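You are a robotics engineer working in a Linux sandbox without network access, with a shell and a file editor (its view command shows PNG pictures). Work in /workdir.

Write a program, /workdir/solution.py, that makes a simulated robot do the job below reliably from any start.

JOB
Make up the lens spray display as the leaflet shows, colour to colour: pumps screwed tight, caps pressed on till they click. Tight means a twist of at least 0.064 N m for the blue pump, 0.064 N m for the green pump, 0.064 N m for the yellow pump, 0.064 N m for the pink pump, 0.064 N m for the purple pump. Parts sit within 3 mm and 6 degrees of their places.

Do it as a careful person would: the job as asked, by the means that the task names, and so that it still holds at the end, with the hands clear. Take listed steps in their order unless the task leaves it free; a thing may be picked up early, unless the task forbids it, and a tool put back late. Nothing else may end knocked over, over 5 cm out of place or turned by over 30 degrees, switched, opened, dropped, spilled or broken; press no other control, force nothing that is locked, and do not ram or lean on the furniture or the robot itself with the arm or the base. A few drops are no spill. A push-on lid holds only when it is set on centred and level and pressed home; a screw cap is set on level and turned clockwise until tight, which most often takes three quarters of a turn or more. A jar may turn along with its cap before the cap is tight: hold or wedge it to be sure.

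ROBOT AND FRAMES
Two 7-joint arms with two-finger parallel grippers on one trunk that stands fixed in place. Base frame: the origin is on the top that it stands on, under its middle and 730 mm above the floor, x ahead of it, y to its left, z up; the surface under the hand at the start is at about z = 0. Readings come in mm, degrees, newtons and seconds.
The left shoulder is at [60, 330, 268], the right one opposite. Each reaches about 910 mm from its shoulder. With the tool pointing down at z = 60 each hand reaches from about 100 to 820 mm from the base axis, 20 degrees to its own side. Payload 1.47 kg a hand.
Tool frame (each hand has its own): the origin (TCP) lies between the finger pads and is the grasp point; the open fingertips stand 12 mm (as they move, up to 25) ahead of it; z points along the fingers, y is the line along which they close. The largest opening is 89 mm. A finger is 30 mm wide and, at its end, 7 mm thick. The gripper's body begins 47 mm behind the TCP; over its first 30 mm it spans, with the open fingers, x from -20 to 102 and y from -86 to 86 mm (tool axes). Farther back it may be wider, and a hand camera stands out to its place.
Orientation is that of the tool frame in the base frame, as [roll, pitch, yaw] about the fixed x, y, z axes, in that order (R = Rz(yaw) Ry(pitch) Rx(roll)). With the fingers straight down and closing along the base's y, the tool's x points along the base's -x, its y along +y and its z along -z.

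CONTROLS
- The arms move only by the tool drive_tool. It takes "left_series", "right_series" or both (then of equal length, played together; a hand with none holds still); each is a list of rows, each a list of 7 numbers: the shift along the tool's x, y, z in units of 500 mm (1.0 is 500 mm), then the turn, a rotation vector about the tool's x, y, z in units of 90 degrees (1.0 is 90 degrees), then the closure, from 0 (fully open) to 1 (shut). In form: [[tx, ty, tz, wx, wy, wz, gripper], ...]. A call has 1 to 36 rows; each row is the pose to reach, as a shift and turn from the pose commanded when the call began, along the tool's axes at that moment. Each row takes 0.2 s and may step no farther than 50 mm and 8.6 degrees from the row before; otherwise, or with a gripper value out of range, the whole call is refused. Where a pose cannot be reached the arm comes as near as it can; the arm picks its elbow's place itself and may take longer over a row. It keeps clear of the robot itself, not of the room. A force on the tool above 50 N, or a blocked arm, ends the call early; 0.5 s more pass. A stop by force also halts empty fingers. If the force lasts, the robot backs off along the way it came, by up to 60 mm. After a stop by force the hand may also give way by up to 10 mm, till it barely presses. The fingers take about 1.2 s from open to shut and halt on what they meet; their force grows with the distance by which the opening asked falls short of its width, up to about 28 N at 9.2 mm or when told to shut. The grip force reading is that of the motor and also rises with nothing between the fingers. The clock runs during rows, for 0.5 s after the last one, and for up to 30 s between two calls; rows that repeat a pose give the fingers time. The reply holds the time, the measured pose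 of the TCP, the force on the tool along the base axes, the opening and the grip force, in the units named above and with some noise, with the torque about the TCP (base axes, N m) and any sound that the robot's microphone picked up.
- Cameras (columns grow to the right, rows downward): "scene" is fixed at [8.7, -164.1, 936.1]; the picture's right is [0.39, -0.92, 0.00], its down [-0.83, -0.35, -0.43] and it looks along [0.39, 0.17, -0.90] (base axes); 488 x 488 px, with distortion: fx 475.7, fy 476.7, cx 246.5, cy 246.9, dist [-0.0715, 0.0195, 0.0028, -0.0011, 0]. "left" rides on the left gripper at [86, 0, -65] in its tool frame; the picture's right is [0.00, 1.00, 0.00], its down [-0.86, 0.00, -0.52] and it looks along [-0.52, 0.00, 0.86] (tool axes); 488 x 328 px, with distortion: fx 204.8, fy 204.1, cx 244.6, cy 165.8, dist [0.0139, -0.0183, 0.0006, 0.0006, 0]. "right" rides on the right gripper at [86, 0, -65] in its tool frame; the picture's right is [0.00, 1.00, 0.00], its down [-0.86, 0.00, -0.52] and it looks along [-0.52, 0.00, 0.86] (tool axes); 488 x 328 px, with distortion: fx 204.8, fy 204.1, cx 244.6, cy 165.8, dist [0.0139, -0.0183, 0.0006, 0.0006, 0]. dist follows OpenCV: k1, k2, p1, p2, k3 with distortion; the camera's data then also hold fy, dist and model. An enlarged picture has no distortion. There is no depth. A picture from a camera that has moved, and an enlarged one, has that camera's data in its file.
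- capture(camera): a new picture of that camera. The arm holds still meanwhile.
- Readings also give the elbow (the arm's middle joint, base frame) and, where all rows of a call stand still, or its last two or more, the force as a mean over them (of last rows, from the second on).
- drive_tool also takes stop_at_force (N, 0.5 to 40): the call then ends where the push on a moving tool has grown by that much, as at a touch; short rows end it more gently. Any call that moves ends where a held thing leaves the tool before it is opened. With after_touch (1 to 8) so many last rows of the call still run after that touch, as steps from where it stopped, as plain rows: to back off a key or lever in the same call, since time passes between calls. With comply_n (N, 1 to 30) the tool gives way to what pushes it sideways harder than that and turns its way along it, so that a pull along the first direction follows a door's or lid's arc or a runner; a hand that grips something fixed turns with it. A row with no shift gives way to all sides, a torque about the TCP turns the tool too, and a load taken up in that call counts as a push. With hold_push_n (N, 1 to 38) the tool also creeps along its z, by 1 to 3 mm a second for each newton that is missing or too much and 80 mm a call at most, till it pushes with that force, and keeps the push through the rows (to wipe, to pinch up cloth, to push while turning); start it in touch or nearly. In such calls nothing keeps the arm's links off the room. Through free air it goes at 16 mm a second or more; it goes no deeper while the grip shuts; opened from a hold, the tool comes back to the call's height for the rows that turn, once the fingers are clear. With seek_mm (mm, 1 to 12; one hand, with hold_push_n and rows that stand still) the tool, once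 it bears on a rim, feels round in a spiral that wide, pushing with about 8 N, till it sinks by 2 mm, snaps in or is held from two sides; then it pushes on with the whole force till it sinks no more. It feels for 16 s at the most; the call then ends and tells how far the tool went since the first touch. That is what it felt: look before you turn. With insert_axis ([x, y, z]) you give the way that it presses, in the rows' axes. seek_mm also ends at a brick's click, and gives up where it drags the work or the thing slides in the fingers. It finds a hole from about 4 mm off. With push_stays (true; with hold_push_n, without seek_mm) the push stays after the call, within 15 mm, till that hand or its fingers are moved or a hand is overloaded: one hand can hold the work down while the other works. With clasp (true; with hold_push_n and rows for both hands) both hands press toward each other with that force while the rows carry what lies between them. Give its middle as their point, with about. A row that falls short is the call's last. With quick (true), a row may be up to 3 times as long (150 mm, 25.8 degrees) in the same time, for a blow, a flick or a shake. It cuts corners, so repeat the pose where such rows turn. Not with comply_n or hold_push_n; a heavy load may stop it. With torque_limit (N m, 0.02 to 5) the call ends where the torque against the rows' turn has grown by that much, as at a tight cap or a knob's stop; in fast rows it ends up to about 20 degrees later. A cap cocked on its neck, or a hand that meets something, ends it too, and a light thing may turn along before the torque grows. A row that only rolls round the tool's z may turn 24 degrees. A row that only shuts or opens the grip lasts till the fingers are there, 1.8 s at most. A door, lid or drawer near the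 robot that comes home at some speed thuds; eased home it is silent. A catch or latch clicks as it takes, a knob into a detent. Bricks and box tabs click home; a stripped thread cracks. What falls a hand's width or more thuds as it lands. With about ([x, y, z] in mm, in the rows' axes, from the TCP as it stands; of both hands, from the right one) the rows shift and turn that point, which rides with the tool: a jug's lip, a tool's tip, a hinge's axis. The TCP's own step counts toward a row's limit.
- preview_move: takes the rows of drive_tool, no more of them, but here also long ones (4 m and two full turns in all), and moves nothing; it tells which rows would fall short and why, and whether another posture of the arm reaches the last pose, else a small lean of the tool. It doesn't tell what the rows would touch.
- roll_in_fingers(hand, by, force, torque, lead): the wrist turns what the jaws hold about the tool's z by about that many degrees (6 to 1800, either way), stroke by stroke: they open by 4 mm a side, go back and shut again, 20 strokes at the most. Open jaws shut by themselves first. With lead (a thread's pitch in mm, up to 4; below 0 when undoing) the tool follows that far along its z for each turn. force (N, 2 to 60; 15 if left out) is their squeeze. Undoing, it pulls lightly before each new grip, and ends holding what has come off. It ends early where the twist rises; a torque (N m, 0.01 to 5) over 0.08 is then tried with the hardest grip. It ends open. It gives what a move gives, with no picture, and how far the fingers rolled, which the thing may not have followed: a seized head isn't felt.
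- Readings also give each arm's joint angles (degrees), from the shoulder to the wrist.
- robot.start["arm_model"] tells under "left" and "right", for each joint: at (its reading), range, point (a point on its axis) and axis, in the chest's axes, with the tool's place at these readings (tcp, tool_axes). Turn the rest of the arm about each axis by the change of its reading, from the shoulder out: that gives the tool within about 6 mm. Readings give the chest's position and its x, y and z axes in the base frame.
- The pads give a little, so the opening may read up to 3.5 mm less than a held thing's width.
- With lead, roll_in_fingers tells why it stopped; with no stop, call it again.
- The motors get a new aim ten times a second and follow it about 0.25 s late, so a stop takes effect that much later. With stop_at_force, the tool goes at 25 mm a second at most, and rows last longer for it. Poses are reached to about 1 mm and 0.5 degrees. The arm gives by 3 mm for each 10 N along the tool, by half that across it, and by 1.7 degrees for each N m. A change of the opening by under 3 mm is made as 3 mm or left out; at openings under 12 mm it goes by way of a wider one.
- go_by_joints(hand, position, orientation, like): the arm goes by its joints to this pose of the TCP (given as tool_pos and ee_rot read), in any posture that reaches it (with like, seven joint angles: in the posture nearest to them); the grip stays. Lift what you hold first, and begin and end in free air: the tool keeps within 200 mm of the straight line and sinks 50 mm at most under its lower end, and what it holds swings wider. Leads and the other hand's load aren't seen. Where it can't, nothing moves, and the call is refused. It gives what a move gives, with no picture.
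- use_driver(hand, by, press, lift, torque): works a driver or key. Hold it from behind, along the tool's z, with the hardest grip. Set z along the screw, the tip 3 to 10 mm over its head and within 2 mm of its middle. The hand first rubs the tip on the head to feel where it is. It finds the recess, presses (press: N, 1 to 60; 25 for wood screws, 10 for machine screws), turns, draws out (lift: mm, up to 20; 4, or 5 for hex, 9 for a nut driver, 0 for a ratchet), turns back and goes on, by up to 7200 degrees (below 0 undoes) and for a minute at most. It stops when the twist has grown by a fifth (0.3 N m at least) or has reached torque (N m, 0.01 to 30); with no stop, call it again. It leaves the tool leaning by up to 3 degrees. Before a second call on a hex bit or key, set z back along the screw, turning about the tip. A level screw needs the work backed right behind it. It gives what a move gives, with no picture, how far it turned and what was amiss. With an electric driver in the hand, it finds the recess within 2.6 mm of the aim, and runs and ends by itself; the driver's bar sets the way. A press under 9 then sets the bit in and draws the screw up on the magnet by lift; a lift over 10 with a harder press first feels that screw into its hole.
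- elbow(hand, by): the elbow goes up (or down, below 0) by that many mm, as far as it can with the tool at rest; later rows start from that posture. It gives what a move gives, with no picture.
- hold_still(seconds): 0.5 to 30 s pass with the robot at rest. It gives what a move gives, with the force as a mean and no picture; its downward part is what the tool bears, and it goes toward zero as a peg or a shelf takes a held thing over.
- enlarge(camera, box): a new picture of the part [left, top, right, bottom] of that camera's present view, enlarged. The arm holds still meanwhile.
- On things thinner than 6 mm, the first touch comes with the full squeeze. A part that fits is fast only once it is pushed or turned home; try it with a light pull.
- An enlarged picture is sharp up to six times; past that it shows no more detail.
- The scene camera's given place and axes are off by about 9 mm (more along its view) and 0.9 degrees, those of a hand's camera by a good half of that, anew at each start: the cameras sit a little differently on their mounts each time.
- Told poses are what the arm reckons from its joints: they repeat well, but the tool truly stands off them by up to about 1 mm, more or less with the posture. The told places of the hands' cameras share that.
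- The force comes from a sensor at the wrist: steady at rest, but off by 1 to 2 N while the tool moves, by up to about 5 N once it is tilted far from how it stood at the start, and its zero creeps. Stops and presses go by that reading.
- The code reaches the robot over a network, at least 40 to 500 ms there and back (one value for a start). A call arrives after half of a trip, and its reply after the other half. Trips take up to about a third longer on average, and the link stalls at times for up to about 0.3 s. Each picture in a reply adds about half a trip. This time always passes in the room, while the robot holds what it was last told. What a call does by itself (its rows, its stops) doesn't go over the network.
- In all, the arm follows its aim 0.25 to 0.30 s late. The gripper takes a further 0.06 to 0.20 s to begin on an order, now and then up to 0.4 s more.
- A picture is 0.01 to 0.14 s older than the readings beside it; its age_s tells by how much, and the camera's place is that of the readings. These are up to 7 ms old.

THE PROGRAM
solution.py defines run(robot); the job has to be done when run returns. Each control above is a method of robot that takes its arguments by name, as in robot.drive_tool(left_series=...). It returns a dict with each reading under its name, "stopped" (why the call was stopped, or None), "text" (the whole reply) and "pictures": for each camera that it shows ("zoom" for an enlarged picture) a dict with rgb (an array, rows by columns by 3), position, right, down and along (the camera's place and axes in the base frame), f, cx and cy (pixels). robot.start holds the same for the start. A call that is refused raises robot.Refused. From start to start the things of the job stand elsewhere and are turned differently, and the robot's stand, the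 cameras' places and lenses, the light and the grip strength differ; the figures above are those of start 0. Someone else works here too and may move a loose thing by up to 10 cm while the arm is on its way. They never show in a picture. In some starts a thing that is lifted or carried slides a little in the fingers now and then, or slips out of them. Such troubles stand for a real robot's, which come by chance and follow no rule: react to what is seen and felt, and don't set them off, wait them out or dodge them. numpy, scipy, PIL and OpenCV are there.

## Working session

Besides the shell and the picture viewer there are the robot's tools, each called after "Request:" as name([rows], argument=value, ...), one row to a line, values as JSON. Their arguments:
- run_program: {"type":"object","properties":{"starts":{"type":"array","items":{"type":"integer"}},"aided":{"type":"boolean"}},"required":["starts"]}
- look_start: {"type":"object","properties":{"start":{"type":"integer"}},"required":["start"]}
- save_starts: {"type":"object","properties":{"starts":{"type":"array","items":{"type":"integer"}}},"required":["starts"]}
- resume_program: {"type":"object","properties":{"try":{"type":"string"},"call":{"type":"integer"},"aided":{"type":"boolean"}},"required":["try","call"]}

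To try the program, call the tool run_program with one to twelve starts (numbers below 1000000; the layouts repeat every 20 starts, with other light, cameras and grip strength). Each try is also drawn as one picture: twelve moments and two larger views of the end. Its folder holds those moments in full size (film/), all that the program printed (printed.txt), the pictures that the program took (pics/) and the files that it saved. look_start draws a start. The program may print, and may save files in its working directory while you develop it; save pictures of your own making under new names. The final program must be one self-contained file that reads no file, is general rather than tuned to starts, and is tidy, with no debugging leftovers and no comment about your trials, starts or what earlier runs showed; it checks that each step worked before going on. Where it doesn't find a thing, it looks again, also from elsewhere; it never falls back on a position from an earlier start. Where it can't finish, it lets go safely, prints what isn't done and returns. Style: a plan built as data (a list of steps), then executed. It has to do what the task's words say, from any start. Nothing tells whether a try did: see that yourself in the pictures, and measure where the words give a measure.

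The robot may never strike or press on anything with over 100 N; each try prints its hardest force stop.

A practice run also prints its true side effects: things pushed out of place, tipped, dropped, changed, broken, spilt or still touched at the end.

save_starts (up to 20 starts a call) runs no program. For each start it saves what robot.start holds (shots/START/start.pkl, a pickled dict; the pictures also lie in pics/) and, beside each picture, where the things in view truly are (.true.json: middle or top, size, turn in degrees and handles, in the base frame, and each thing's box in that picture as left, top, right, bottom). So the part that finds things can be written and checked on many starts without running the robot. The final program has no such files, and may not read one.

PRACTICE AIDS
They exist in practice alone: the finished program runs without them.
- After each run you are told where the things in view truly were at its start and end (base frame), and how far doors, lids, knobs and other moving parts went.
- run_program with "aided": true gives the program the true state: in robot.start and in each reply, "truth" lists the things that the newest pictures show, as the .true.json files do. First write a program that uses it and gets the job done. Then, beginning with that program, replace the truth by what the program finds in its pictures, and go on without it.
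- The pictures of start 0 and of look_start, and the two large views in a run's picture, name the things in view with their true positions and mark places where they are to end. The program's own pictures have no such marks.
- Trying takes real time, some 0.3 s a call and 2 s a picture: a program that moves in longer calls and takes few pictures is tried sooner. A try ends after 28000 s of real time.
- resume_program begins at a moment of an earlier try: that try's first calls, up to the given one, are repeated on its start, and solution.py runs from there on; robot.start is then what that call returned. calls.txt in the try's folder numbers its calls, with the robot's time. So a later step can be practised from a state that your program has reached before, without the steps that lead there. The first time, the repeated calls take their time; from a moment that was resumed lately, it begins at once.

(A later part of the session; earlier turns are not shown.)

```bash
cd /workdir; cat src/g_grasps.py src/h_handling.py
```

```text
# ---------------------------------------------------------------- choosing grasps

@dataclass
class Grip:
    """How a kind of thing is held: its width, the heights on its axis at which the pads may meet it, how far
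    the fingers may reach past that point, the turn after which it is the same again, and the tool's most lean."""
    width: float
    heights: tuple
    depths: tuple
    period: int
    most_lean: float = 62.0


GRIPS = {"bottle": Grip(28, (58, 48), (17, 11, 7), 90), "pump": Grip(23, (8, 13), (9.2, 6, 4), 15),
         "cap": Grip(20, (16, 20), (10, 7.5, 5), 15), "card": Grip(3, (150,), (30,), 180, 12),
         "holder": Grip(44, (46,), (14,), 180, 32)}
AMPLE_GAP, LEAST_GAP = 4.0, 1.5


def grasps(thing, pose):
    """Ways to hold a thing at a pose: the tool's poses in the thing's frame, and what each has against it."""
    grip, up = GRIPS[thing.kind], pose[2, :3]
    if abs(up[2]) < 0.7:
        rolls = (0,) if thing.kind == "bottle" else (0, -7.5, 7.5, -15, 15)
        facing = 90 * round(heading(up) / 90) if thing.kind == "bottle" else heading(up)
        turns = [(facing + half + roll, abs(roll)) for half in (0, 180) for roll in rolls]
    else:
        turns = [(angle, 0) for angle in range(0, 360, grip.period)]
    poses, costs = [], []
    for (angle, roll), tilt in product(turns, range(-180, 180, 10)):
        attitude = aim(angle, tilt)
        down = -up @ attitude[:3, :3]
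        if down[2] < np.cos(np.radians(grip.most_lean)):
            continue
        for (k, height), (j, depth) in product(enumerate(grip.heights), enumerate(grip.depths)):
            aside = np.sign(down[0]) * max(0, 15 - depth / max(2 * abs(down[0]), 1e-3))
            behind = (depth - (15 - abs(aside)) * abs(down[0])) / down[2]
            poses.append(shift(z=height) @ attitude @ shift(-aside, 0, behind - fingertip(grip.width)))
            costs.append(roll + 4 * k + 6 * j)
    return np.array(poses), np.array(costs, float)


def spins(thing, pose):
    """The poses at which a thing looks the same as at this one."""
    return np.array([pose @ turn(z=angle) for angle in range(0, 360, GRIPS[thing.kind].period)])


def leaning(tools):
    """What the tool's lean has against each of its poses."""
    angles = np.degrees(np.arccos(np.clip(-tools[..., 2, 2], -1, 1)))
    return np.where(angles < 95, angles ** 2 / 500, np.inf)


def crowding(solids, thing, tools, least_gap):
    """What the lack of room has against each pose of the tool at a thing."""
    gaps = Space(None, solids, NO_ARM, GRIPS[thing.kind].width + 6, WRIST).hand_gap(tools)
    return np.where(gaps > least_gap, 3 * np.maximum(0, 7 - gaps) + 0.3 * np.maximum(0, 20 - gaps), np.inf)


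def hiding(bench, thing, tools, points):
    """What each pose of the tool has against it if its camera would not see the point."""
    return 10 * ~unhidden((tools @ bench.hands[0].mount)[:, :3, 3], points, bench.solids(thing))


def down_to(tool):
    """The way from the air to a pose: straight down, but along the fingers where the mast hangs over the table."""
    slanted = norm(tool[:2, 3]) < 135 and tool[2, 2] < -0.6
    back = tool[:3, 2] / tool[2, 2] if slanted else np.array([0, 0, 1])
    return [shift(*back * HOVER) @ tool, tool]


def reaching(bench, hand, thing, tool, *onward):
    """The postures from which a hand can go down to a pose at a thing, and straight on from there."""
    space, path = bench.space(hand, GRIPS[thing.kind].width + 6, thing), [*down_to(tool), *onward]
    poses = [between(a, b, part) for a, b in zip(path, path[1:]) for part in np.linspace(0, 1, 9)]
    return space.postures(path, hand.joints) if space.hand_gap(poses).min() > 1 else []


def best_of_each_attitude(tools, costs):
    """The numbers of the usable poses, best first, with no more than three that are turned alike."""
    order, counts = [], Counter()
    for k in np.argsort(costs)[:np.isfinite(costs).sum()]:
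        counts[attitude := tuple(tools[k, :3, :3].round(2).flat)] += 1
        if counts[attitude] <= 3:
            order.append(k)
    return order


@dataclass
class Way:
    hand: Hand
    grasp: np.ndarray
    goal: np.ndarray


def best_way(bench, thing, goals, least_gap, start=None):
    """The best hand, grasp and goal to take a thing from its place, or from start, to one of the goals."""
    holding = [hand for hand in bench.hands if hand.load is thing and start is None]
    start = thing.pose if start is None else start
    holds, costs = (holding[0].grasp[None], np.zeros(1)) if holding else grasps(thing, start)
    costs = costs + leaning(goals @ holds[:, None]).min(1)
    holds, costs = holds[np.isfinite(costs)], costs[np.isfinite(costs)]
    if len(holds) and not holding:
        picks = start @ holds
        costs += leaning(picks) + crowding(bench.solids(thing), thing, picks, least_gap)
        costs += hiding(bench, thing, shift(z=HOVER) @ picks, start[:3, 3] + (0, 0, 5))
        for failed in thing.failed:
            costs += 25 * (norm(rotvec(inverse(failed) @ picks)) < 18)
    order = best_of_each_attitude(holds, costs)[:120]
    if not order:
        return None
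    places = (goals @ holds[order, None]).reshape(-1, 4, 4)
    mouths = np.tile(goals[:, :3, 3] + (0, 0, 21), (len(order), 1))
    totals = np.repeat(costs[order], len(goals)) + crowding(bench.solids(thing), thing, places, least_gap)
    totals += leaning(places) - np.repeat(leaning(places).reshape(len(order), -1).min(1), len(goals))
    totals += hiding(bench, thing, shift(z=25) @ places, mouths)
    known = {}

    def reaches(hand, tool):
        key = hand.name, *np.round(tool[:3, 3] / 60), *np.round(tool[:3, :3].ravel() * 5)
        if key not in known and len(known) < 160:
            known[key] = len(reaching(bench, hand, thing, tool)) > 0
        return known.get(key, False)

    hands = holding or bench.nearer_first(start, goals[0])
    totals = totals + 5 * np.arange(len(hands))[:, None]
    for rank, k in zip(*np.unravel_index(np.argsort(totals, axis=None)[:np.isfinite(totals).sum()], totals.shape)):
        hand, grasp = hands[rank], holds[order[k // len(goals)]]
        ends = [places[k]] if holding else [start @ grasp, places[k]]
        if all(reaches(hand, end) for end in ends) and all(len(reaching(bench, hand, thing, end)) for end in ends):
            return Way(hand, grasp, goals[k % len(goals)])
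    return None


def best_opening(bench, hand, thing, tool):
    """The opening that leaves the fingers most room, both to the thing and to what stands round it."""
    width = GRIPS[thing.kind].width
    room = {width + 2 * play: min(play, bench.space(hand, width + 2 * play, thing).hand_gap([tool])[0])
            for play in (3, 4.5, 6, 8, 12)}
    return max(14.0, max(room, key=lambda opening: room[opening] + opening / 20))


def pick_costs(solids, part, least_gap):
    """The tool's poses at which a part could be taken, best first, and what each has against it."""
    holds, costs = grasps(part, part.pose)
    picks = part.pose @ holds
    costs += leaning(picks) + np.minimum(leaning(holds), 30) + crowding(solids, part, picks, least_gap)
    order = np.argsort(costs)[:np.isfinite(costs).sum()]
    return picks[order], costs[order]


def resting_places(bench, part):
    """Poses at which a part could rest on the open table; those with most room round them come first."""
    free = np.ones((len(TABLE_Y), len(TABLE_X)), np.uint8)
    for pose, half, _ in bench.solids(part):
        corners = apply(pose, list(product(*zip(-half, half))))[:, :2] - (TABLE_X[0], TABLE_Y[0])
        cv2.fillConvexPoly(free, cv2.convexHull((corners / GRID).round().astype(np.int32)), 0)
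    x, y = np.meshgrid(TABLE_X, TABLE_Y)
    room = cv2.distanceTransform(free, cv2.DIST_L2, 5) * GRID * ((x > 160) & (x < 500) & (abs(y) < 310))
    merit = np.minimum(room, 80) - np.hypot(x - 280, y) / 25
    for _ in range(5):
        k = merit.argmax()
        merit[np.hypot(x - x.flat[k], y - y.flat[k]) < 70] = -np.inf
        for stance in STANCES[part.kind]:
            lying = stance.rest[2, 2] < 0.5
            if stance.rest[2, 3] < BLOCK_HEIGHT and room.flat[k] > (46 if lying else 32):
                for yaw in (180, 225, 135, 270, 90)[:5 if lying else 1]:
                    yield flat(x.flat[k], y.flat[k], yaw) @ shift(12 * (part.kind == "pump")) @ stance.rest


def slides(bench):
    """The poses to which the holder can be slid without touching anything."""
    holder, space = bench.holder, Space(None, bench.solids(bench.holder), NO_ARM, 0)
    rim = mark(oblong(270, 44), 12, "wood").point
    moves = np.array([flat(x, y, yaw) for x, y, yaw in
                      product(range(-160, 161, 20), range(-80, 81, 8), (0, -6, 6, -14, 14))])
    travel = norm(apply_all(moves, rim) - rim).max(1)
    first_gap = space.room_gap(apply(holder.pose, rim)[None], np.zeros(len(rim)))[0]
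    for part in (1, 0.5, 0.15, 0.75, 0.3):
        poses = holder.pose @ np.array([between(shift(), move, part) for move in moves])
        gaps = space.room_gap(apply_all(poses, rim), np.zeros(len(rim)))
        clear = gaps > np.minimum(6, first_gap - 0.7 + 0.08 * part * travel)
        moves, travel = moves[clear], travel[clear]
    return holder.pose @ moves, travel


# ---------------------------------------------------------------- taking and putting down

def take(bench, way, thing, *onward):
    """Goes over a thing, looks where it is now, and shuts the fingers on it."""
    hand, planned = way.hand, thing.pose @ way.grasp
    hand.grip(best_opening(bench, hand, thing, planned))
    bench.travel(hand, reaching(bench, hand, thing, planned, *onward))
    views = bench.look(hand, apply(thing.pose, thing.corners))
    bench.refind(thing, views)
    bench.watch(views, thing)
    tool = thing.pose @ way.grasp
    if thing.lost or differ(planned, tool, 10, 10):
        raise Trouble(f"the {thing} is not where it was")
    if bench.space(hand, hand.width, thing).hand_gap([tool])[0] < 0.5:
        raise Trouble(f"there is less room round the {thing} than it seemed")
    if hand.line(*down_to(tool), stop_at_force=5)["stopped"]:
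        if hand.pose[2, 3] > tool[2, 3] + 2.5:
            thing.failed += (tool,)
            raise Trouble(f"the hand met something on its way down to the {thing}")
        hand.rise(1.5)
    error, opening = inverse(tool) @ hand.pose, hand.width
    hand.grip(0)
    if not fills(thing, hand):
        thing.failed += (tool,)
        hand.grip(opening)
        raise Trouble(f"the fingers did not shut on the {thing} as they should")
    hand.load, hand.grasp = thing, way.grasp @ shift(error[0, 3], 0, error[2, 3])


def differ(a, b, mm, degrees):
    step = inverse(a) @ b
    return norm(step[:3, 3]) > mm or norm(rotvec(step)) > degrees


def fills(thing, hand):
    """Whether the fingers stand as they do when they hold this thing."""
    width = GRIPS[thing.kind].width
    return max(1.2, width - 4) < hand.width < width + 2.5


def lift(bench, way, thing):
    take(bench, way, thing)
    bench.stand.base = bench.stand.base if thing is not bench.card else None
    expect_free(way.hand.line(down_to(way.hand.pose)[0]))
    if not fills(thing, way.hand):
        raise Trouble(f"the {thing} did not come along")


def bring(bench, hand, goals):
    """Carries the load to where it hangs over the best of the goals, and gives that goal."""
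    part = hand.load
    way = best_way(bench, part, goals, AMPLE_GAP) or best_way(bench, part, goals, LEAST_GAP)
    if way is None:
        raise Trouble(f"the {part} cannot be put there as it is held")
    bench.travel(hand, reaching(bench, hand, part, way.goal @ hand.grasp))
    return way.goal


def check_grasp(bench, hand, views):
    """Makes sure that the load is still there, and notes how it has slid."""
    part = hand.load
    if not fills(part, hand):
        raise Trouble(f"the {part} has left the fingers")
    if part is not bench.card:
        score, grasp = match_in_hand(views, part, hand.pose, hand.grasp, bench.solids())
        if score > LIKELY:
            hand.grasp = grasp


def let_go(bench, hand, pose):
    """Opens the fingers on a load that has come to rest at a pose, and draws the hand back."""
    thing = hand.load
    hand.grip(best_opening(bench, hand, thing, hand.pose))
    bench.move(thing, pose)
    hand.load, thing.failed = None, ()
    expect_free(hand.rise(HOVER))


def put_down(bench, hand, goals):
    """Sets the load down at one of the goals."""
    part, goal = hand.load, bring(bench, hand, goals)
    views = bench.look(hand)
    check_grasp(bench, hand, views)
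    bench.watch(views)
    end = goal @ hand.grasp
    expect_free(hand.line(shift(z=HOVER) @ end, shift(z=15) @ end, stop_at_force=5))
    hand.line(shift(z=-2) @ end, pace=2, stop_at_force=2.5)
    if hand.pose[2, 3] > end[2, 3] + 6:
        raise Trouble(f"the {part} met something before it was down")
    let_go(bench, hand, goal)


def lay_aside(bench, part, least_gap, onward=None):
    """Moves a part to an open place, one from which it can go on to the onward goals; tells whether it could."""
    if not len(pick_costs(bench.solids(part), part, least_gap)[0]):
        return False
    for place in islice(resting_places(bench, part), 14):
        goals = spins(part, place)
        way = best_way(bench, part, goals, least_gap)
        if way and (onward is None or part.pose[2, 2] < -0.7 or best_way(bench, part, onward, least_gap, place)):
            lift(bench, way, part)
            put_down(bench, way.hand, goals)
            return True
    return False


def slide_holder(bench, goal):
    """Slides the pump holder over the table; tells whether a hand could."""
    holder = bench.holder
    way = best_way(bench, holder, goal[None], LEAST_GAP)
    if way is None or not len(reaching(bench, way.hand, holder, holder.pose @ way.grasp, goal @ way.grasp)):
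        return False
    hand = way.hand
    take(bench, way, holder, goal @ way.grasp)
    hand.rise(2.5)
    hand.line(shift(z=2.5) @ goal @ hand.grasp, pace=5, turn_pace=1.5, stop_at_force=7)
    hand.rise(-3)
    pose = hand.pose @ inverse(hand.grasp)
    let_go(bench, hand, flat(*pose[:2, 3], heading(pose[:, 0])))
    views = bench.look(hand)
    bench.refind(holder, views)
    bench.watch(views, holder)
    return True


def make_room(bench, part, least_gap):
    """Moves the holder or a loose part that keeps the fingers from a part; tells whether it did."""
    holder = bench.holder
    picks, costs = (values[:60] for values in pick_costs(bench.solids(part, holder), part, least_gap))
    carries = any(other.pose[2, 3] > HOLDER_HEIGHT - 5 for other in bench.parts.values() if not (other.base or other.lost))
    if len(picks) and not carries and np.isinf(crowding(holder.solids(), part, picks, least_gap)).any():
        poses, travel = slides(bench)
        totals = travel / 12 + [(costs + crowding(holder.solids(pose), part, picks, least_gap)).min() for pose in poses]
        for k in np.argsort(totals)[:4]:
            if np.isfinite(totals[k]) and travel[k] and slide_holder(bench, poses[k]):
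                return True
    loose = [other for other in bench.parts.values() if not (other is part or other.base or other.lost)]
    for other in sorted(loose, key=lambda other: norm(other.pose[:3, 3] - part.pose[:3, 3]))[:2]:
        if len(pick_costs(bench.solids(part, other), part, least_gap)[0]) and lay_aside(bench, other, least_gap):
            return True
    return False


def fetch(bench, part, goals, insist):
    """Takes up a part so that it can go to one of the goals, and gives the hand. If it is hard to get at,
    that is put off, unless insist is set: then it is first laid elsewhere, or room is made."""
    for least_gap in (AMPLE_GAP, LEAST_GAP):
        for _ in range(3):
            if way := best_way(bench, part, goals, least_gap):
                lift(bench, way, part)
                return way.hand
            if not insist:
                raise Trouble(f"the {part} is hard to get at")
            if part is bench.card or not (lay_aside(bench, part, least_gap, goals) or make_room(bench, part, least_gap)):
                break
    raise Trouble(f"no hand can get at the {part}")


# ---------------------------------------------------------------- fitting parts to the display

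@dataclass
class Seat:
    """How high over its pocket's floor a kind of part is let go, and how far it has gone in by then."""
    height: float
    depth: float


SEATS = {"bottle": Seat(0, 20), "pump": Seat(BOTTLE_HEIGHT, TUBE_LENGTH), "card": Seat(0, 20),
         "cap": Seat(SHOULDER + COLLAR_HEIGHT, PUMP_HEIGHT - COLLAR_HEIGHT)}


def seat_of(part):
    """Where a part is let go, in the block's frame."""
    return POCKETS.get(part.colour, SLOT) @ shift(z=SEATS[part.kind].height)


def sight_block(bench, views):
    """The block's pose as the hand that took the views has to take it, the arm's own small errors included."""
    block = bench.block
    bench.refind(block, views)
    if block.lost:
        raise Trouble("the block is not where it was")
    return fit(views, block.edges, block.pose, (2, 2, 0.7, 0.15, 0.15, 1), (2.5, 1.5, 1),
               bench.solids(block) + bench.held_solids())


def hang_over_seat(bench, hand):
    """Carries the load over its seat, wherever the block is by now; gives its goal in the block's frame."""
    for _ in range(3):
        before = bench.block.pose
        goal = inverse(before) @ bring(bench, hand, spins(hand.load, before @ seat_of(hand.load)))
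        views = bench.look(hand)
        check_grasp(bench, hand, views)
        sight_block(bench, views)
        bench.watch(views, bench.block)
        if not differ(before, bench.block.pose, 10, 5):
            return goal
    raise Trouble("the block does not stay in its place")


def insert(bench, hand):
    """Lowers the load into its seat, feeling for the opening where it meets the rim; gives what was heard."""
    part, depth = hand.load, SEATS[hand.load.kind].depth
    goal = hang_over_seat(bench, hand)
    for _ in range(3):
        over = shift(z=depth + 7) @ bench.block.pose @ goal
        above = shift(z=max(0, hand.pose[2, 3] - (over @ hand.grasp)[2, 3])) @ over
        expect_free(hand.line(above @ hand.grasp, over @ hand.grasp, stop_at_force=5))
        views = bench.look(hand, np.vstack([apply(over, part.corners), apply(shift(z=-22) @ over, part.corners)]))
        check_grasp(bench, hand, views)
        end = sight_block(bench, views) @ goal @ hand.grasp
        heard = hand.line(shift(z=depth + 4) @ end, shift(z=-2) @ end, pace=2.5, stop_at_force=3)["text"]
        if hand.pose[2, 3] > end[2, 3] + 4.5:
            heard += hand.drive([hand.pose] * 3, hold_push_n=5, seek_mm=3, insert_axis=(-hand.pose[2, :3]).tolist())["text"]
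            heard += hand.line(shift(z=end[2, 3] - 2 - hand.pose[2, 3]) @ hand.pose, pace=2.5, stop_at_force=3)["text"]
        if hand.pose[2, 3] < end[2, 3] + 4.5:
            return goal, heard
        hand.line(shift(z=end[2, 3] + depth + 15 - hand.pose[2, 3]) @ hand.pose, pace=10)
    raise Trouble(f"the {part} does not go into its place")


def offset_from(bench, views, part, place):
    """How well a part is seen at a place on the block, and how far over that place it is."""
    solids, pose = bench.solids(part), sight_block(bench, views) @ place
    guesses = [pose @ shift(z=z) for z in range(-2, 13, 2)]
    score, found = match(views, part.edges, guesses, (0.6, 0.6, 3, 1, 1, 1), solids, 1.5)
    return score, (inverse(pose) @ found)[2, 3]


def confirm(bench, hand, part):
    """Looks whether a part that was let go sits where it should."""
    place = inverse(bench.block.pose) @ part.pose
    part.base = bench.block
    score, height = offset_from(bench, bench.look(hand, apply(part.pose, part.corners)), part, place)
    if score < UNLIKELY or abs(height) > 6:
        part.base, part.lost = None, True
        raise Trouble(f"the {part} does not sit in its place")
```

```bash
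cd /workdir; cat src/i_steps.py src/j_plan.py; cat dev/trace.py dev/build.sh dev/off.py
```

```text
# ---------------------------------------------------------------- the steps

TIGHT_TWIST = 0.11      # N m
SCREW_OPENING = 32.0
SCREW_HOLD = 29.5       # the TCP's height over the collar's foot


def survey(bench, *_):
    """Looks the table over with both hands, sets the cameras right and finds everything."""
    for hand in bench.hands:
        if hand.pose[2, 3] < 310:
            hand.rise(320 - hand.pose[2, 3])
    bench.park(bench.hands[1])
    views = [view for more in bench.tour() for view in more]
    score, pose = find_block(views)
    if score < LIKELY:
        raise Trouble("the block is not found")
    bench.move(bench.block, calibrate(views, pose))
    for thing in (bench.holder, bench.card):
        score, pose = bench.find(thing, views)
        if score < LIKELY:
            raise Trouble(f"the {thing} is not found")
        thing.pose, thing.lost = pose, False
    bench.stand.pose = flat(*bench.card.pose[:2, 3], heading(bench.card.pose[:, 0]))
    leaflets = find_leaflets(views)
    if not leaflets:
        raise Trouble("the leaflet is not found")
    bench.fixtures = MAST + [solid for pose in leaflets for solid in Thing("leaflet").solids(pose)]
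    bench.fixtures = bench.fixtures + find_clutter(views, bench.solids(), leaflets)
    bench.holder_home = bench.holder.pose
    for part in bench.parts.values():
        bench.refind(part, views)


def clear_round_block(bench, *_):
    """Lays aside the parts that the fingers can get at now, but could not once the display stands."""
    seated = [solid for part in bench.parts.values() for solid in part.solids(bench.block.pose @ seat_of(part))]
    bottles = [bench.parts["bottle", colour] for colour in COLOURS]
    for part in bench.parts.values():
        if part.kind != "bottle" and not part.lost and norm(part.pose[:3, 3] - bench.block.pose[:3, 3]) < 220:
            others = bench.solids(bench.holder, *bench.parts.values())
            if not len(pick_costs(others + seated, part, AMPLE_GAP)[0]):
                lay_aside(bench, part, AMPLE_GAP)


def place(bench, part, insist):
    """Fetches a part and lowers it into its seat; gives the hand, which still holds it, its pose and what was heard."""
    hand = fetch(bench, part, spins(part, bench.block.pose @ seat_of(part)), insist)
    goal, heard = insert(bench, hand)
    return hand, bench.block.pose @ goal, heard


def seat_bottle(bench, colour, insist):
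    bottle = bench.parts["bottle", colour]
    hand, pose, _ = place(bench, bottle, insist)
    let_go(bench, hand, pose)
    confirm(bench, hand, bottle)


def fit_pump(bench, colour, insist):
    pump = bench.parts["pump", colour]
    if not bench.parts["bottle", colour].base:
        raise Trouble("its bottle is not in its pocket")
    if not pump.base:
        hand, pose, _ = place(bench, pump, insist)
        let_go(bench, hand, pose)
        pump.base = bench.block
    screw(bench, pump)


def screwing_stroke(bench, pump):
    """A hand, its posture over the pump and the turn that it has room for from there."""
    low = bench.block.pose @ POCKETS[pump.colour] @ shift(z=SHOULDER + SCREW_HOLD)
    options = []
    for hand in bench.nearer_first(low):
        space, arm = bench.space(hand, SCREW_OPENING, pump), hand.arm
        clockwise = np.sign(arm.axes[6] @ arm.tool_upright[:3, 2])
        for posture in [p for yaw in (0, 180) for p in space.postures(down_to(low @ aim(yaw)), hand.joints)[:1]]:
            postures = np.tile(posture, (65, 1))
            postures[:, 6] = clockwise * np.arange(-160, 161, 5)
            free = (space.hand_gap(shift(z=-HOVER) @ arm.tool(postures)) > 3) & (space.link_gap(postures) > 0)
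            runs = np.flatnonzero(np.diff(np.r_[0, free, 0])).reshape(-1, 2)
            options += [(5.0 * (end - first - 1), hand, postures[first]) for first, end in runs]
        if max([angle for angle, *_ in options], default=0) >= 120:
            break
    angle, hand, posture = max(options, key=lambda option: option[0], default=(0, None, None))
    if angle < 30:
        raise Trouble(f"there is no room to turn the {pump}")
    return hand, posture, angle


def screw(bench, pump):
    """Turns a pump that stands on its bottle clockwise till it is down and tight."""
    hand, posture, stroke = screwing_stroke(bench, pump)
    hand.grip(SCREW_OPENING)
    bench.travel(hand, [posture])
    yaw = heading(hand.pose[:, 0]) + 180
    views = bench.look(hand, apply(pump.pose, bench.parts["bottle", pump.colour].corners - (0, 0, 45)))
    home = POCKETS[pump.colour] @ shift(z=SHOULDER)
    score, height = offset_from(bench, views, pump, home)
    if score < UNLIKELY:
        pump.base, pump.lost = None, True
        raise Trouble(f"the {pump} is not on its bottle")
    foot = (sight_block(bench, views) @ home)[:3, 3]
    for _ in range(int(1400 / stroke) + 2):
        start = shift(*foot + (0, 0, height + SCREW_HOLD)) @ aim(yaw)
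        over = shift(z=max(0, hand.pose[2, 3] - start[2, 3])) @ start
        expect_free(hand.line(over, start, stop_at_force=5))
        hand.grip(0)
        level, before = hand.pose[2, 3], hand.read("joint angles")[6]
        reply = hand.roll(stroke, 12, hold_push_n=4, torque_limit=TIGHT_TWIST) if fills(pump, hand) else None
        height -= level - hand.pose[2, 3]
        twist_held = abs(hand.read("moment")[2])
        hand.grip(SCREW_OPENING)
        if reply is None or reply["stopped"]:
            break
        hand.roll(-stroke, 24)
    expect_free(hand.rise(HOVER))
    if reply is None or "torque" not in (reply["stopped"] or ""):
        raise Trouble(f"the {pump} does not come tight")
    score, height = offset_from(bench, bench.look(hand, apply(pump.pose, pump.corners)), pump, home)
    if height > 2.5:
        raise Trouble(f"the {pump} binds before it is down")
    pump.pose = bench.block.pose @ home
    bench.tight.add(pump)


def press_cap(bench, colour, insist):
    cap = bench.parts["cap", colour]
    if bench.parts["pump", colour] not in bench.tight:
        raise Trouble("its pump is not screwed on")
    hand, pose, heard = place(bench, cap, insist)
    for _ in range(2):
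        if "snap" not in heard:
            heard += hand.rise(-7, pace=1, stop_at_force=max(3.0, 13 - hand.push))["text"]
    let_go(bench, hand, pose)
    confirm(bench, hand, cap)
    if "snap" not in heard:
        raise Trouble(f"the {cap} did not click")


def put_holder_back(bench, *_):
    if differ(bench.holder_home, bench.holder.pose, 5, 3) and not slide_holder(bench, bench.holder_home):
        raise Trouble("no hand can get at the holder")


def slot_card(bench, _, insist):
    hand, pose, _ = place(bench, bench.card, insist)
    let_go(bench, hand, pose)
    bench.card.base = bench.block


def withdraw(bench, *_):
    for hand in bench.hands:
        bench.park(hand)


# ---------------------------------------------------------------- the plan

MOST_TRIES = 6


@dataclass
class Step:
    """Steps of one stage may be done in any order."""
    stage: int
    action: object
    colour: str = None
    tries: int = 0
    trouble: str = "it was not tried"

    def __str__(self):
        return f"{self.action.__name__.replace('_', ' ')} {self.colour or ''}".strip()


def make_plan():
    return [Step(1, survey),
            Step(2, clear_round_block),
            *[Step(3, seat_bottle, colour) for colour in COLOURS],
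            *[Step(4, fit_pump, colour) for colour in COLOURS],
            *[Step(5, press_cap, colour) for colour in COLOURS],
            Step(6, put_holder_back),
            Step(7, slot_card),
            Step(8, withdraw)]


def recover(bench):
    """After a trouble: gets the hands up and empty."""
    for hand in bench.hands:
        part = hand.load
        if part and not fills(part, hand):
            hand.load, part.pose, part.lost = None, None, True
        if hand.pose[2, 3] < 135 + 100 * (part is bench.card):
            hand.rise(HOVER)
        if hand.load:
            goals = [pose for place in islice(resting_places(bench, part), 6) for pose in spins(part, place)]
            put_down(bench, hand, np.array(goals))


def execute(bench, plan):
    """Does the steps stage by stage; one that meets trouble goes to the end of its stage. Gives those not done."""
    pending, undone = list(plan), []
    while pending:
        step = min(pending, key=lambda step: (step.stage, step.tries))
        step.tries += 1
        try:
            if step.tries > 1 or any(hand.load for hand in bench.hands):
                recover(bench)
            if step.stage > 1 and any(thing.lost for thing in bench.things):
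                bench.search()
            step.action(bench, step.colour, step.tries > 1)
            pending.remove(step)
        except Trouble as trouble:
            step.trouble = str(trouble)
            if step.tries == MOST_TRIES:
                pending.remove(step)
                undone.append(step)
    return undone


def run(robot):
    bench = Bench(robot)
    undone = execute(bench, make_plan())
    for step in undone:
        print(f"Not done: {step}, since {step.trouble}.")
    if not undone:
        print("The display is made up.")


# ================= development trace
import pickle,time,traceback
np.set_printoptions(precision=1,suppress=True,linewidth=250)
LOG=[];TR=[];TRUTH={};NOW=[0]
def T(*a): TR.append(f'{len(LOG)+1:4d} {NOW[0]:6.1f} '+' '.join(f'{x:.2f}' if isinstance(x,(float,np.floating)) else str(x) for x in a))
def P(*a): T(*a);print(TR[-1][:200])
def six(D): return np.r_[D[:3,3],rotvec(D)]
_call=Link.call
def _c(self,control,**k):
    try: r=_call(self,control,**k)
    except Trouble as e: LOG.append((control,k,str(e)));T('REFUSED',str(e)[:200]);raise
    LOG.append((control,k,{a:({c:{x:y for x,y in p.items() if x!='rgb'} for c,p in b.items()} if a=='pictures' else b) for a,b in r.items()}))
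    NOW[0]=r.get('t',NOW[0])
    for t in r.get('truth',[]): TRUTH[t['name']]=t
    if 'left_tool_pos' in r:
        h=k.get('hand') or ('left' if 'left_series' in k else 'right')
        extra=[l for l in r['text'].split('\n') if not l.startswith(('left_','right_','chest','t:')) and 'joints allow' not in l]
        if extra or 'hold_push_n' in k or 'stop_at_force' in k: T('   ',h[0],control[:5],{a:b for a,b in k.items() if 'series' not in a and a not in('position','orientation','like','insert_axis','hand')},np.array(r[h+'_tool_pos']),'w',r[h+'_gripper_width'],'F',np.array(r[h+'_contact_force']),'M',r[h+'_moment'],[e[:150] for e in extra])
    return r
Link.call=_c
def _wrap(owner,name,pre=None,post=None):
    f=owner[name] if isinstance(owner,dict) else getattr(owner,name)
    def w(*a,**k):
        s=pre(*a) if pre else None
        r=f(*a,**k)
        if post: post(r,s,*a)
        return r
    w.__name__=name
    if isinstance(owner,dict): owner[name]=w
    else: setattr(owner,name,w)
G_=globals()
def err(t,pose=None):
    pose=t.pose if pose is None else pose
    n={'block':'counter block','card':'header card','holder':'pump holder'}.get(t.kind,str(t))
    if n not in TRUTH or pose is None: return ''
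    return 'err '+str(apply(pose,[0,0,dict(bottle=38.5,pump=-7.25,cap=12,block=14,card=80,holder=28)[t.kind]])-TRUTH[n]['centre'])+f' tilt {lean(pose):.0f}/{TRUTH[n]["tilt"]}'
lam=lambda Q:round(float(np.degrees(np.arccos(np.clip(-Q[2,2],-1,1)))))
_wrap(G_,'take',lambda b,w,t,*o:T('TAKE',t,w.hand.name,'lean',lam(t.pose@w.grasp),lam(w.goal@w.grasp),'at',t.pose[:3,3]),lambda r,s,b,w,t,*o:T('  gripped',w.hand.width,six(inverse(w.grasp)@w.hand.grasp)))
def _rf(r,s,b,t,v,*a):
    d=six(inverse(s)@t.pose) if s is not None and t.pose is not None else np.zeros(6)
    if not a or r<.4 or abs(d[:3]).max()>2.5: (P if s is not None and (t.lost or abs(d[:3]).max()>10) else T)('  refind' if not a else '  watch',t,r,len(v),d,'LOST'*int(t.lost),err(t))
_wrap(Bench,'refind',lambda b,t,*a:t.pose,_rf)
def _ih(r,s,v,p,tool,g,sol):
    d=six(inverse(r[1])@g);(P if abs(d).max()>3 else T)('  in hand',p,r[0],len(v),d,err(p,tool@inverse(r[1])))
_wrap(G_,'match_in_hand',None,_ih)
_wrap(G_,'sight_block',None,lambda r,s,b,v:T('  sight',six(inverse(b.block.pose)@r)))
_wrap(G_,'offset_from',None,lambda r,s,b,v,p,pl:T('  offset',p,r[0],r[1],TRUTH.get(str(p),{}).get('centre'),TRUTH.get(str(p),{}).get('tilt')))
_wrap(G_,'lay_aside',None,lambda r,s,b,p,*a:r and P('laid aside',p))
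_wrap(G_,'slide_holder',lambda b,g:P('slide',(g-b.holder.pose)[:2,3]))
_wrap(G_,'screwing_stroke',None,lambda r,s,b,p:T('SCREW',p,r[0].name,r[2]))
_wrap(Bench,'search',lambda b:P('search',[str(t) for t in b.things if t.lost]))
_wrap(G_,'recover',lambda b:T('recover'))
_plan=make_plan
def make_plan():
    plan=_plan()
    def mk(f,s):
        def a(*x):
            T('STEP',s,s.tries)
            try: f(*x)
            except Trouble as e: (T if 'hard to get' in str(e) else P)('!!',s,':',e);raise
            finally: _save()
            if NOW[0]>LIMIT: raise SystemError('time')
        a.__name__=f.__name__;return a
    for s in plan: s.action=mk(s.action,s)
    return [s for s in plan if s.stage<=LAST]
LIMIT=2500;LAST=99
def _save(): open('trace.txt','w').write('\n'.join(TR)+'\n')
_run=run
def run(robot):
    t0=time.process_time()
    try: _run(robot)
    except Exception: print(traceback.format_exc()[-900:])
    finally:
        seeks=sum('seek_mm' in k for _,k,_ in LOG);print('calls',len(LOG),'t',NOW[0],'cpu',round(time.process_time()-t0),'seeks',seeks)
        _save();pickle.dump([('start',{},{a:b for a,b in robot.start.items() if a!='pictures'})]+LOG,open('log.pkl','wb'))
cd /workdir; cat src/[a-z]_*.py dev/trace.py > solution.py; [ -n "$1" ] && echo "$1" >> solution.py; python3 -c "exec(open('solution.py').read())"
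"""offline helpers: exec the sources, build views from logs"""
import sys,glob,time;sys.path[:0]=['/workdir/dev','/workdir']
for f in sorted(glob.glob('/workdir/src/[a-z]_*.py')): exec(compile(open(f).read(),f,'exec'))
from data import *
from mont import mont
from PIL import Image
np.set_printoptions(precision=2,suppress=True,linewidth=200)
class FH:
    def __init__(s,name): s.name=name;s.mount=None;s.cast=None
    def set(s,r):
        s.pose=shift(*r[s.name+'_tool_pos']);s.pose[:3,:3]=Rotation.from_euler('xyz',r[s.name+'_ee_rot'],degrees=True).as_matrix();s.width=r[s.name+'_gripper_width']
def views_of(L,H=None):
    H=H or {n:FH(n) for n in HANDS};out=[];last=None
    for i,(a,k,r) in enumerate(L):
        if 'left_tool_pos' in r: last=r
        if a in('capture','enlarge') and k['camera']!='scene':
            h=H[k['camera']];h.set(last);v=View(list(r['pictures'].values())[0],h);v.box=k.get('box');v.i=i;v.truth={t['name']:t for t in r.get('truth',[])};out.append(v)
    return H,out
def draw(v,items,scale=2,solids=(),reach=None,gain=1.3):
    im=np.clip(255*(v.rgb/255)**(1/gain),0,255).astype(np.uint8);im[v.blind,0]=np.minimum(im[v.blind,0].astype(int)+25,255)
    im=cv2.resize(im,None,fx=scale,fy=scale,interpolation=cv2.INTER_CUBIC)
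    for e,p in items:
        _,i,loc,out=e.shown(v,p[None],solids)
        for u,o in zip(v.pixels(loc),out):
            a=(u+.5)*scale-.5;cv2.line(im,tuple((a*16).astype(int).tolist()),tuple(((a+o*2.5)*16).astype(int).tolist()),(255,0,0),1,cv2.LINE_AA,4)
    return Image.fromarray(im)
def tpose(t): return flat(t['centre'][0],t['centre'][1],t['yaw'])

def survey_views(n):
    L=load(n);H,V=views_of(L);T=alltruth(L);cal=pickle.load(open('/tmp/cal.pkl','rb'))[n]
    for k in H:H[k].mount=cal[0][k]
    for v in V:v.mask()
    return H,V,T,cal[1]
def crop(v,items,X,half,size=300,solids=(),gain=1.3):
    l=apply(inverse(v.pose),X);u=v.pixels(l);r=half*v.focal/l[2];k=size/2/r
    M=np.array([[k,0,size/2-k*u[0]],[0,k,size/2-k*u[1]]])
    im=np.clip(255*(v.rgb/255)**(1/gain),0,255).astype(np.uint8);im[v.blind,0]=np.minimum(im[v.blind,0].astype(int)+25,255)
    im=cv2.warpAffine(im,M,(size,size),flags=cv2.INTER_CUBIC)
    for e,p in items:
        _,i,loc,out=e.shown(v,p[None],solids)
        for a,o in zip(v.pixels(loc)@M[:,:2].T+M[:,2],out):
            cv2.line(im,tuple((a*16).astype(int).tolist()),tuple(((a+o*2)*16).astype(int).tolist()),(255,0,0),1,cv2.LINE_AA,4)
    return Image.fromarray(im)
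def bestview(V,X,k=0):
    c=[v for v in V if v.sees(np.array([X])).all()]
    return sorted(c,key=lambda v:-v.focal/norm(v.pose[:3,3]-X))[min(k,len(c)-1)]
```

```bash
cd /workdir; ls runs | tail -8; ls runs/026_start25; ls runs/026_start25/pics | wc -l; sed 's/the commanded pose.*//; s/the force on the tool changed by as much as was asked/force/' runs/026_start25/trace.txt | cut -c1-190 | awk '/STEP fit pump/{f=1} f' | head -130
```

```text
024_start37
024_start38
024_start39
025_start26
026_start20
026_start22
026_start25
026_start30
calls.txt
film
film.png
log.pkl
pics
printed.txt
solution.py
trace.txt
258
 129  248.0 STEP fit pump blue 1
 129  248.0 !! fit pump blue : the blue pump is hard to get at
 129  248.0 STEP fit pump green 1
 129  248.0 TAKE green pump left lean 22 70 at [256.6 -10.8  11.3]
 133  253.1   refind green pump 0.83 2 [-0.2  0.9  7.8  0.4 -0.   0. ]  err [-0.4  0.7 -0.5] tilt 92/90
 134  258.7     l drive {'stop_at_force': 5} [278.  -25.7  30.7] w 47.20 F [ 0.3 -0.2 -1.3] M [0.06, 0.1, 0.0] []
 135  260.1   gripped 22.90 [-0.1 -0.  -0.3 -0.  -0.  -0. ]
 139  265.8   in hand green pump 0.08 1 [ 5.4  0.2  2.4 -0.1 24.5  0.1] err [-11.8   0.5 -13.2] tilt 24/2
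 139  265.8   refind block 0.05 1 [-0.  0. -0. -0. -0. -0.] LOST err [-0.4 -0.1 -0.4] tilt 0/0
 139  265.8 !! fit pump green : the block is not where it was
 139  265.8 recover
 142  271.5   in hand green pump 0.22 1 [-2.   0.1  1.6  0.  -2.8 -0.1] err [-1.8 -0.5 -3.4] tilt 87/89
 143  276.4     l drive {'stop_at_force': 5} [237.8 -11.2  46.6] w 22.90 F [ 0.   0.2 -0.6] M [-0.03, -0.03, -0.01] []
 144  279.1     l drive {'stop_at_force': 2.5} [238.2 -13.8  31.1] w 22.90 F [-0.2  0.1 -0.1] M [-0.04, -0.05, -0.02] ["stopped in row 9 (left hand): force; 
 146  281.8 search ['block']
 155  296.7 STEP fit pump yellow 1
 155  296.7 TAKE yellow pump left lean 51 40 at [485.6 276.4  11.8]
 159  302.4   refind yellow pump 0.91 2 [-0.  -0.1  0.1 -0.3  0.  -0. ]  err [ 0.2  0.2 -0.1] tilt 91/90
 160  307.8     l drive {'stop_at_force': 5} [466.  268.4  30.3] w 46.80 F [-0.1  1.7 -1.3] M [-0.12, -0.16, -0.2] []
 161  309.2   gripped 22.90 [ 0.4 -0.  -0.5  0.   0.  -0. ]
 164  314.7   in hand yellow pump 0.28 1 [ 12.   -0.1  -8.1   0.  -16.6   0. ] err [ 5.7 -5.9  4.1] tilt 17/1
 164  314.7   refind block 0.60 1 [-0.  -0.3  0.   0.   0.   0.1]  err [-0.3  0.1 -0.4] tilt 0/0
 164  314.7   sight [-0.1  0.  -0.   0.   0.1 -0. ]
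 164  314.7   watch green pump 0.39 1 [ 0.  -2.2 -0.  -0.7  0.  -0. ]  err [1.3 0.3 0.7] tilt 90/90
 164  314.7   watch pink pump 0.33 1 [ 0. -0.  0.  0. -0.  0.]  err [-0.4 -0.  -0.7] tilt 90/90
 164  314.7   watch blue cap 0.21 1 [ 0. -0. -0. -0.  0. -0.]  err [-0.1 -0.4 -0. ] tilt 0/0
 164  314.7   watch green cap 0.36 1 [ 0.1  0.  -0.  -0.   0.   0. ]  err [ 0.6 -0.6 -0. ] tilt 0/0
 165  318.1     l drive {'stop_at_force': 5} [382.    6.6 161.4] w 22.90 F [ 0.3 -0.1 -2.7] M [0.18, 0.23, 0.01] []
 167  318.1   in hand yellow pump 0.09 2 [ 7.4 -0.  13.4  0.1 23.9 -0.1] err [  8.2  -7.  -21. ] tilt 24/1
 167  318.1   refind block 0.68 2 [-0.2  0.   0.   0.   0.  -0.1]  err [-0.2  0.3 -0.4] tilt 0/0
 167  318.1   sight [ 0.1 -0.   0.   0.   0.2 -0.1]
 168  324.8     l drive {'stop_at_force': 3} [381.    6.3 105.1] w 22.90 F [ 0.4  0.5 -2.8] M [0.12, 0.24, 0.04] ["stopped in row 24 (left hand): force; 
 170  327.5 SCREW yellow pump left 320.00
 174  332.9   refind block 0.73 2 [0.5 0.5 0.  0.  0.  0.3]  err [ 0.3 -0.2 -0.4] tilt 0/0
 174  332.9   sight [-0.1 -0.   0.3  0.1  0.1  0. ]
 174  332.9   offset yellow pump 0.61 4.65 [368.0, 21.0, 73.0] 0
 174  332.9   refind block 0.67 2 [-0. -0.  0.  0.  0. -0.]  err [ 0.3 -0.2 -0.4] tilt 0/0
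 174  332.9   sight [-0.1 -0.   0.3  0.1  0.1  0. ]
 175  338.3     l drive {'stop_at_force': 5} [367.9  19.8 107.6] w 31.90 F [-0.1 -0.2 -0.4] M [0.03, -0.01, -0.01] []
 177  345.8     l drive {'hold_push_n': 4, 'torque_limit': 0.11} [368.4  19.4 104.9] w 22.50 F [0.1 1.  3.5] M [0.09, 0.01, 0.0] []
 180  351.6     l drive {'stop_at_force': 5} [368.6  19.5 104.8] w 31.50 F [ 0.  -0.3 -0.7] M [0.04, -0.01, -0.01] []
 182  359.1     l drive {'hold_push_n': 4, 'torque_limit': 0.11} [368.9  19.3 101.8] w 22.90 F [-0.5  0.2  3.3] M [0.01, 0.01, 0.01] []
 185  364.9     l drive {'stop_at_force': 5} [367.5  19.3 102. ] w 31.90 F [-0.1  0.1 -0.5] M [-0.01, -0.02, -0.01] []
 187  368.5     l drive {'hold_push_n': 4, 'torque_limit': 0.11} [368.5  19.9 101.2] w 22.50 F [-0.2 -0.3 -0.1] M [0.01, 0.01, -0.01] ['stopped in row 8 (left hand): the torque grew by the a
 191  371.2   refind block 0.43 2 [ 0.2 -0.4 -0.  -0.   0.  -0.3]  err [-0.1 -0.4 -0.4] tilt 0/0
 191  371.2   sight [-0.  -0.  -0.1 -0.1  0.1 -0. ]
 191  371.2   offset yellow pump 0.55 0.04 [368.0, 20.0, 67.0] 0
 191  371.2 STEP fit pump pink 1
 191  371.2 TAKE pink pump left lean 20 70 at [377.4 209.5  11.3]
 195  378.4   refind pink pump 0.85 2 [-0.   0.3  0.2  0.1  0.   0. ]  err [-0.1  0.2 -0.7] tilt 90/90
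 195  378.4   watch blue pump 0.52 2 [-0.   0.6  4.9 -0.1  0.  -0. ]  err [ 0.1  1.5 -0.6] tilt 90/90
 196  383.8     l drive {'stop_at_force': 5} [394.4 203.2  30.8] w 31.50 F [ 0.  -0.4 -1.1] M [0.06, 0.05, -0.02] []
 197  385.0   gripped 22.90 [ 0.5 -0.  -0.  -0.  -0.  -0. ]
 200  389.6   in hand pink pump 0.15 1 [ 0.8  0.1  1.  -0.  23.8  0.1] err [-10.5  -2.6  -7.3] tilt 24/1
 200  389.6   refind block 0.07 1 [-0.  0.  0.  0. -0. -0.] LOST err [-0.1 -0.4 -0.4] tilt 0/0
 200  389.6 !! fit pump pink : the block is not where it was
 200  389.6 recover
 202  395.4   in hand pink pump 0.44 1 [  6.9  -0.1  -4.    0.1 -11.8  -0.1] err [1.3 0.8 1.2] tilt 78/90
 203  400.6     l drive {'stop_at_force': 5} [314.3 209.4  39.8] w 22.90 F [ 0.   1.1 -1.3] M [-0.09, -0.07, -0.07] []
 204  402.6     l drive {'stop_at_force': 2.5} [313.5 210.   29.9] w 22.90 F [ 0.2  0.7 -0.6] M [-0.07, -0.06, -0.06] ["stopped in row 7 (left hand): force; 
 206  405.7 search ['block']
 215  412.7 STEP fit pump purple 1
 215  412.7 TAKE purple pump left lean 1 90 at [263.7 161.9  11. ]
 219  417.8   refind purple pump 0.89 2 [ 0.  -0.7 -0.5 -0.4 -0.  -0. ]  err [ 1.  -0.7 -0.9] tilt 91/90
 219  417.8   watch pink pump 0.82 2 [ 0.   5.   0.9  9.8  0.  -0. ]  err [ 3.  -0.8 -5.3] tilt 90/105
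 220  423.2     l drive {'stop_at_force': 5} [254.1 170.3  27.1] w 46.80 F [ 0.  -0.1 -0.2] M [0.0, -0.01, -0.01] []
 221  424.6   gripped 22.90 [-0.1 -0.  -0.4  0.   0.  -0. ]
 225  430.0   in hand purple pump 0.59 1 [-1.2  0.1 -0.3 -0.   4.5  0.1] err [ 1.4  0.5 -0.5] tilt 5/1
 225  430.0   refind block 0.58 1 [ 0.1  0.3  0.   0.   0.  -0. ]  err [ 0.4  0.3 -0.4] tilt 0/0
 225  430.0   sight [ 0.1 -0.1  0.2  0.   0.  -0. ]
 226  433.4     l drive {'stop_at_force': 5} [352.  -83.3 153.7] w 22.90 F [-0.8  3.  -2.2] M [0.03, -0.33, -0.48] []
 228  433.4   in hand purple pump 0.74 2 [-1.6  0.1  2.3 -0.  -4.2 -0.1] err [ 2.1 -0.3 -4.5] tilt 4/3
 228  433.4   refind block 0.67 2 [ 0.5  0.  -0.   0.  -0.   0. ]  err [ 0.4 -0.3 -0.4] tilt 0/0
 228  433.4   sight [-0.1  0.1 -0.2  0.  -0.   0. ]
 229  439.7     l drive {'stop_at_force': 3} [350.9 -84.9  98.8] w 22.90 F [-0.8  3.2 -2.4] M [0.07, -0.34, -0.51] []
 231  442.6 SCREW purple pump right 320.00
 236  452.8   refind block 0.65 2 [-1.5  0.1 -0.   0.   0.   0.2]  err [ 0.5  1.2 -0.4] tilt 0/0
 236  452.8   sight [-0.   0.3 -0.5  0.1  0.1  0. ]
 236  452.8   offset purple pump 0.60 1.23 [367.0, -81.0, 77.0] 9
 236  452.8   refind block 0.56 2 [ 0.2  0.  -0.   0.   0.  -0. ]  err [ 0.5  1.  -0.4] tilt 0/0
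 236  452.8   sight [-0.2  0.3 -0.5  0.1  0.1  0.1]
 237  458.4     r drive {'stop_at_force': 5} [369.5 -79.5 103.4] w 31.90 F [-0.4  0.4  0.4] M [-0.05, -0.06, 0.0] []
 239  462.2     r drive {'hold_push_n': 4, 'torque_limit': 0.11} [369.2 -80.  100.7] w 22.50 F [ 0.3 -0.8  0.5] M [0.0, -0.01, -0.02] ['stopped in row 10 (right hand): the torque grew by the
 243  464.7   refind block 0.62 2 [ 0.4 -0.5  0.   0.   0.   0.3]  err [-0.   0.6 -0.4] tilt 0/0
 243  464.7   sight [-0.4 -0.1  0.6  0.1 -0.   0.1]
 243  464.7   offset purple pump 0.62 4.77 [369.0, -80.0, 73.0] 0
 243  464.7 !! fit pump purple : the purple pump binds before it is down
 243  464.7 recover
 243  464.7 STEP fit pump blue 2
 243  464.7 slide [48.   0.1]
 243  464.7 TAKE holder right lean 10 10 at [504.4  19.3  -0. ]
 247  469.4   refind holder 0.93 2 [ 1.3 -0.3  0.   0.  -0.  -0.1]  
 248  474.9     r drive {'stop_at_force': 5} [504.5  22.2  58.3] w 67.60 F [ 0.5 -0.3  0.1] M [0.07, 0.08, -0.01] []
 249  476.9   gripped 44.10 [-0.6 -0.  -0.5 -0.  -0.  -0. ]
 251  480.4     r drive {'stop_at_force': 7} [552.9  21.2  62.2] w 44.10 F [ 0.2  0.2 -4.5] M [-0.01, 0.03, 0.0] []
 255  484.1   refind holder 0.87 1 [ 0.9  0.4  0.  -0.  -0.  -0.2]  
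 255  484.1 TAKE blue pump left lean 20 70 at [467.6   6.2  11.4]
 260  493.7   refind blue pump 0.74 2 [-0.   1.   0.5  0.4 -0.   0. ]  err [ 0.3  1.  -0.6] tilt 90/90
 261  499.1     l drive {'stop_at_force': 5} [469.8 -12.   31.1] w 38.90 F [ 0.6  0.5 -1. ] M [-0.03, 0.08, 0.02] []
 262  500.8   gripped 22.90 [-0.6 -0.  -0.2  0.  -0.  -0. ]
 265  505.1   in hand blue pump 0.62 1 [-5.5  0.3  6.6 -0.1  9.7  0. ] err [ 0.4 -8.9 -4.9] tilt 10/0
 265  505.1   refind block 0.59 1 [ 2.2  0.8  0.   0.  -0.  -0.3]  err [ 0.8 -1.7 -0.4] tilt 0/0
 265  505.1   sight [-1.6 -0.1  0.7 -0.  -0.1 -0. ]
 266  508.6     l drive {'stop_at_force': 5} [369.  141.4 165.9] w 22.90 F [-1.1 -0.5  0.6] M [0.13, -0.1, 0.15] []
 268  508.6   in hand blue pump 0.62 2 [ 0.7  0.  -1.  -0.1  0.6 -0.2] err [-0.4 -8.2 -5.8] tilt 1/10
 268  508.6   refind block 0.79 2 [-1.3 -0.1  0.   0.  -0.   0.4]  err [ 0.7 -0.4 -0.4] tilt 0/0
 268  508.6   sight [-0.2 -0.1  0.5  0.  -0.1  0. ]
 269  512.9     l drive {'stop_at_force': 3} [368.6 142.2 140.7] w 22.90 F [-1.3 -0.3  1.9] M [0.12, -0.11, 0.17] ["stopped in row 13 (left hand): force; 
 270  522.3     l drive {'hold_push_n': 5, 'seek_mm': 3} [369.6 146.  106.8] w 22.90 F [-1.4  0.3  2.3] M [0.08, -0.08, 0.13] ['the left tool went since the first touch: [1.4, 3.5, -33.5]', 
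 271  523.1     l drive {'stop_at_force': 3} [369.6 146.2 106.9] w 22.90 F [-1.2 -0.1  1.4] M [0.08, -0.09, 0.14] []
 273  526.1 SCREW blue pump left 320.00
 277  533.6   refind block 0.71 2 [-0.3  0.  -0.   0.  -0.  -0.5]  err [ 0.8 -0.1 -0.4] tilt 0/0
 277  533.6   sight [ 0.1  0.1 -0.1  0.  -0.1  0. ]
 277  533.6   offset blue pump 0.26 -4.87 [405.0, 195.0, 17.0] 105
 277  533.6   refind block 0.66 2 [ 0. -0. -0.  0. -0.  0.]  err [ 0.7 -0.1 -0.4] tilt 0/0
 277  533.6   sight [ 0.1  0.1 -0.1  0.  -0.1  0. ]
 278  539.4     l drive {'stop_at_force': 5} [368.6 119.4  98.8] w 32.30 F [-0.1  0.3  2.7] M [0.04, 0.05, 0.0] []
 281  544.0 !! fit pump blue : the blue pump does not come tight
 281  544.0 recover
 281  544.0 STEP fit pump green 2
 281  544.0 TAKE green pump left lean 20 70 at [255.   -8.4  11.7]
 285  547.9   refind green pump 0.77 2 [ 0.   1.8 -0.5 -1.1 -0.  -0. ]  err [ 0.7 -0.1  0.7] tilt 90/90
 286  553.2     l drive {'stop_at_force': 5} [237.5 -10.   30.8] w 46.80 F [ 0.   0.7 -0.3] M [-0.09, -0.02, -0.04] []
 287  554.7   gripped 22.50 [ 0.3 -0.   0.4 -0.   0.  -0. ]
 291  561.2   in hand green pump 0.23 1 [ 3.8  0.3  9.6 -0.1 23.7  0.1] err [ -4.    0.3 -12.8] tilt 24/0
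 291  561.2   refind block 0.05 1 [ 0.  0.  0. -0. -0.  0.] LOST err [ 0.7 -0.1 -0.4] tilt 0/0
 291  561.2 !! fit pump green : the block is not where it was
 291  561.2 recover
 294  567.1   in hand green pump 0.23 1 [-2.1  0.   2.8  0.  -1.3 -0. ] err [-1.6 -0.2 -4. ] tilt 88/90
 294  567.1   watch blue cap 0.39 1 [ 0.5 -1.2 -0.  -0.   0.  -0. ]  err [ 0.4 -0.8 -0. ] tilt 0/0
```

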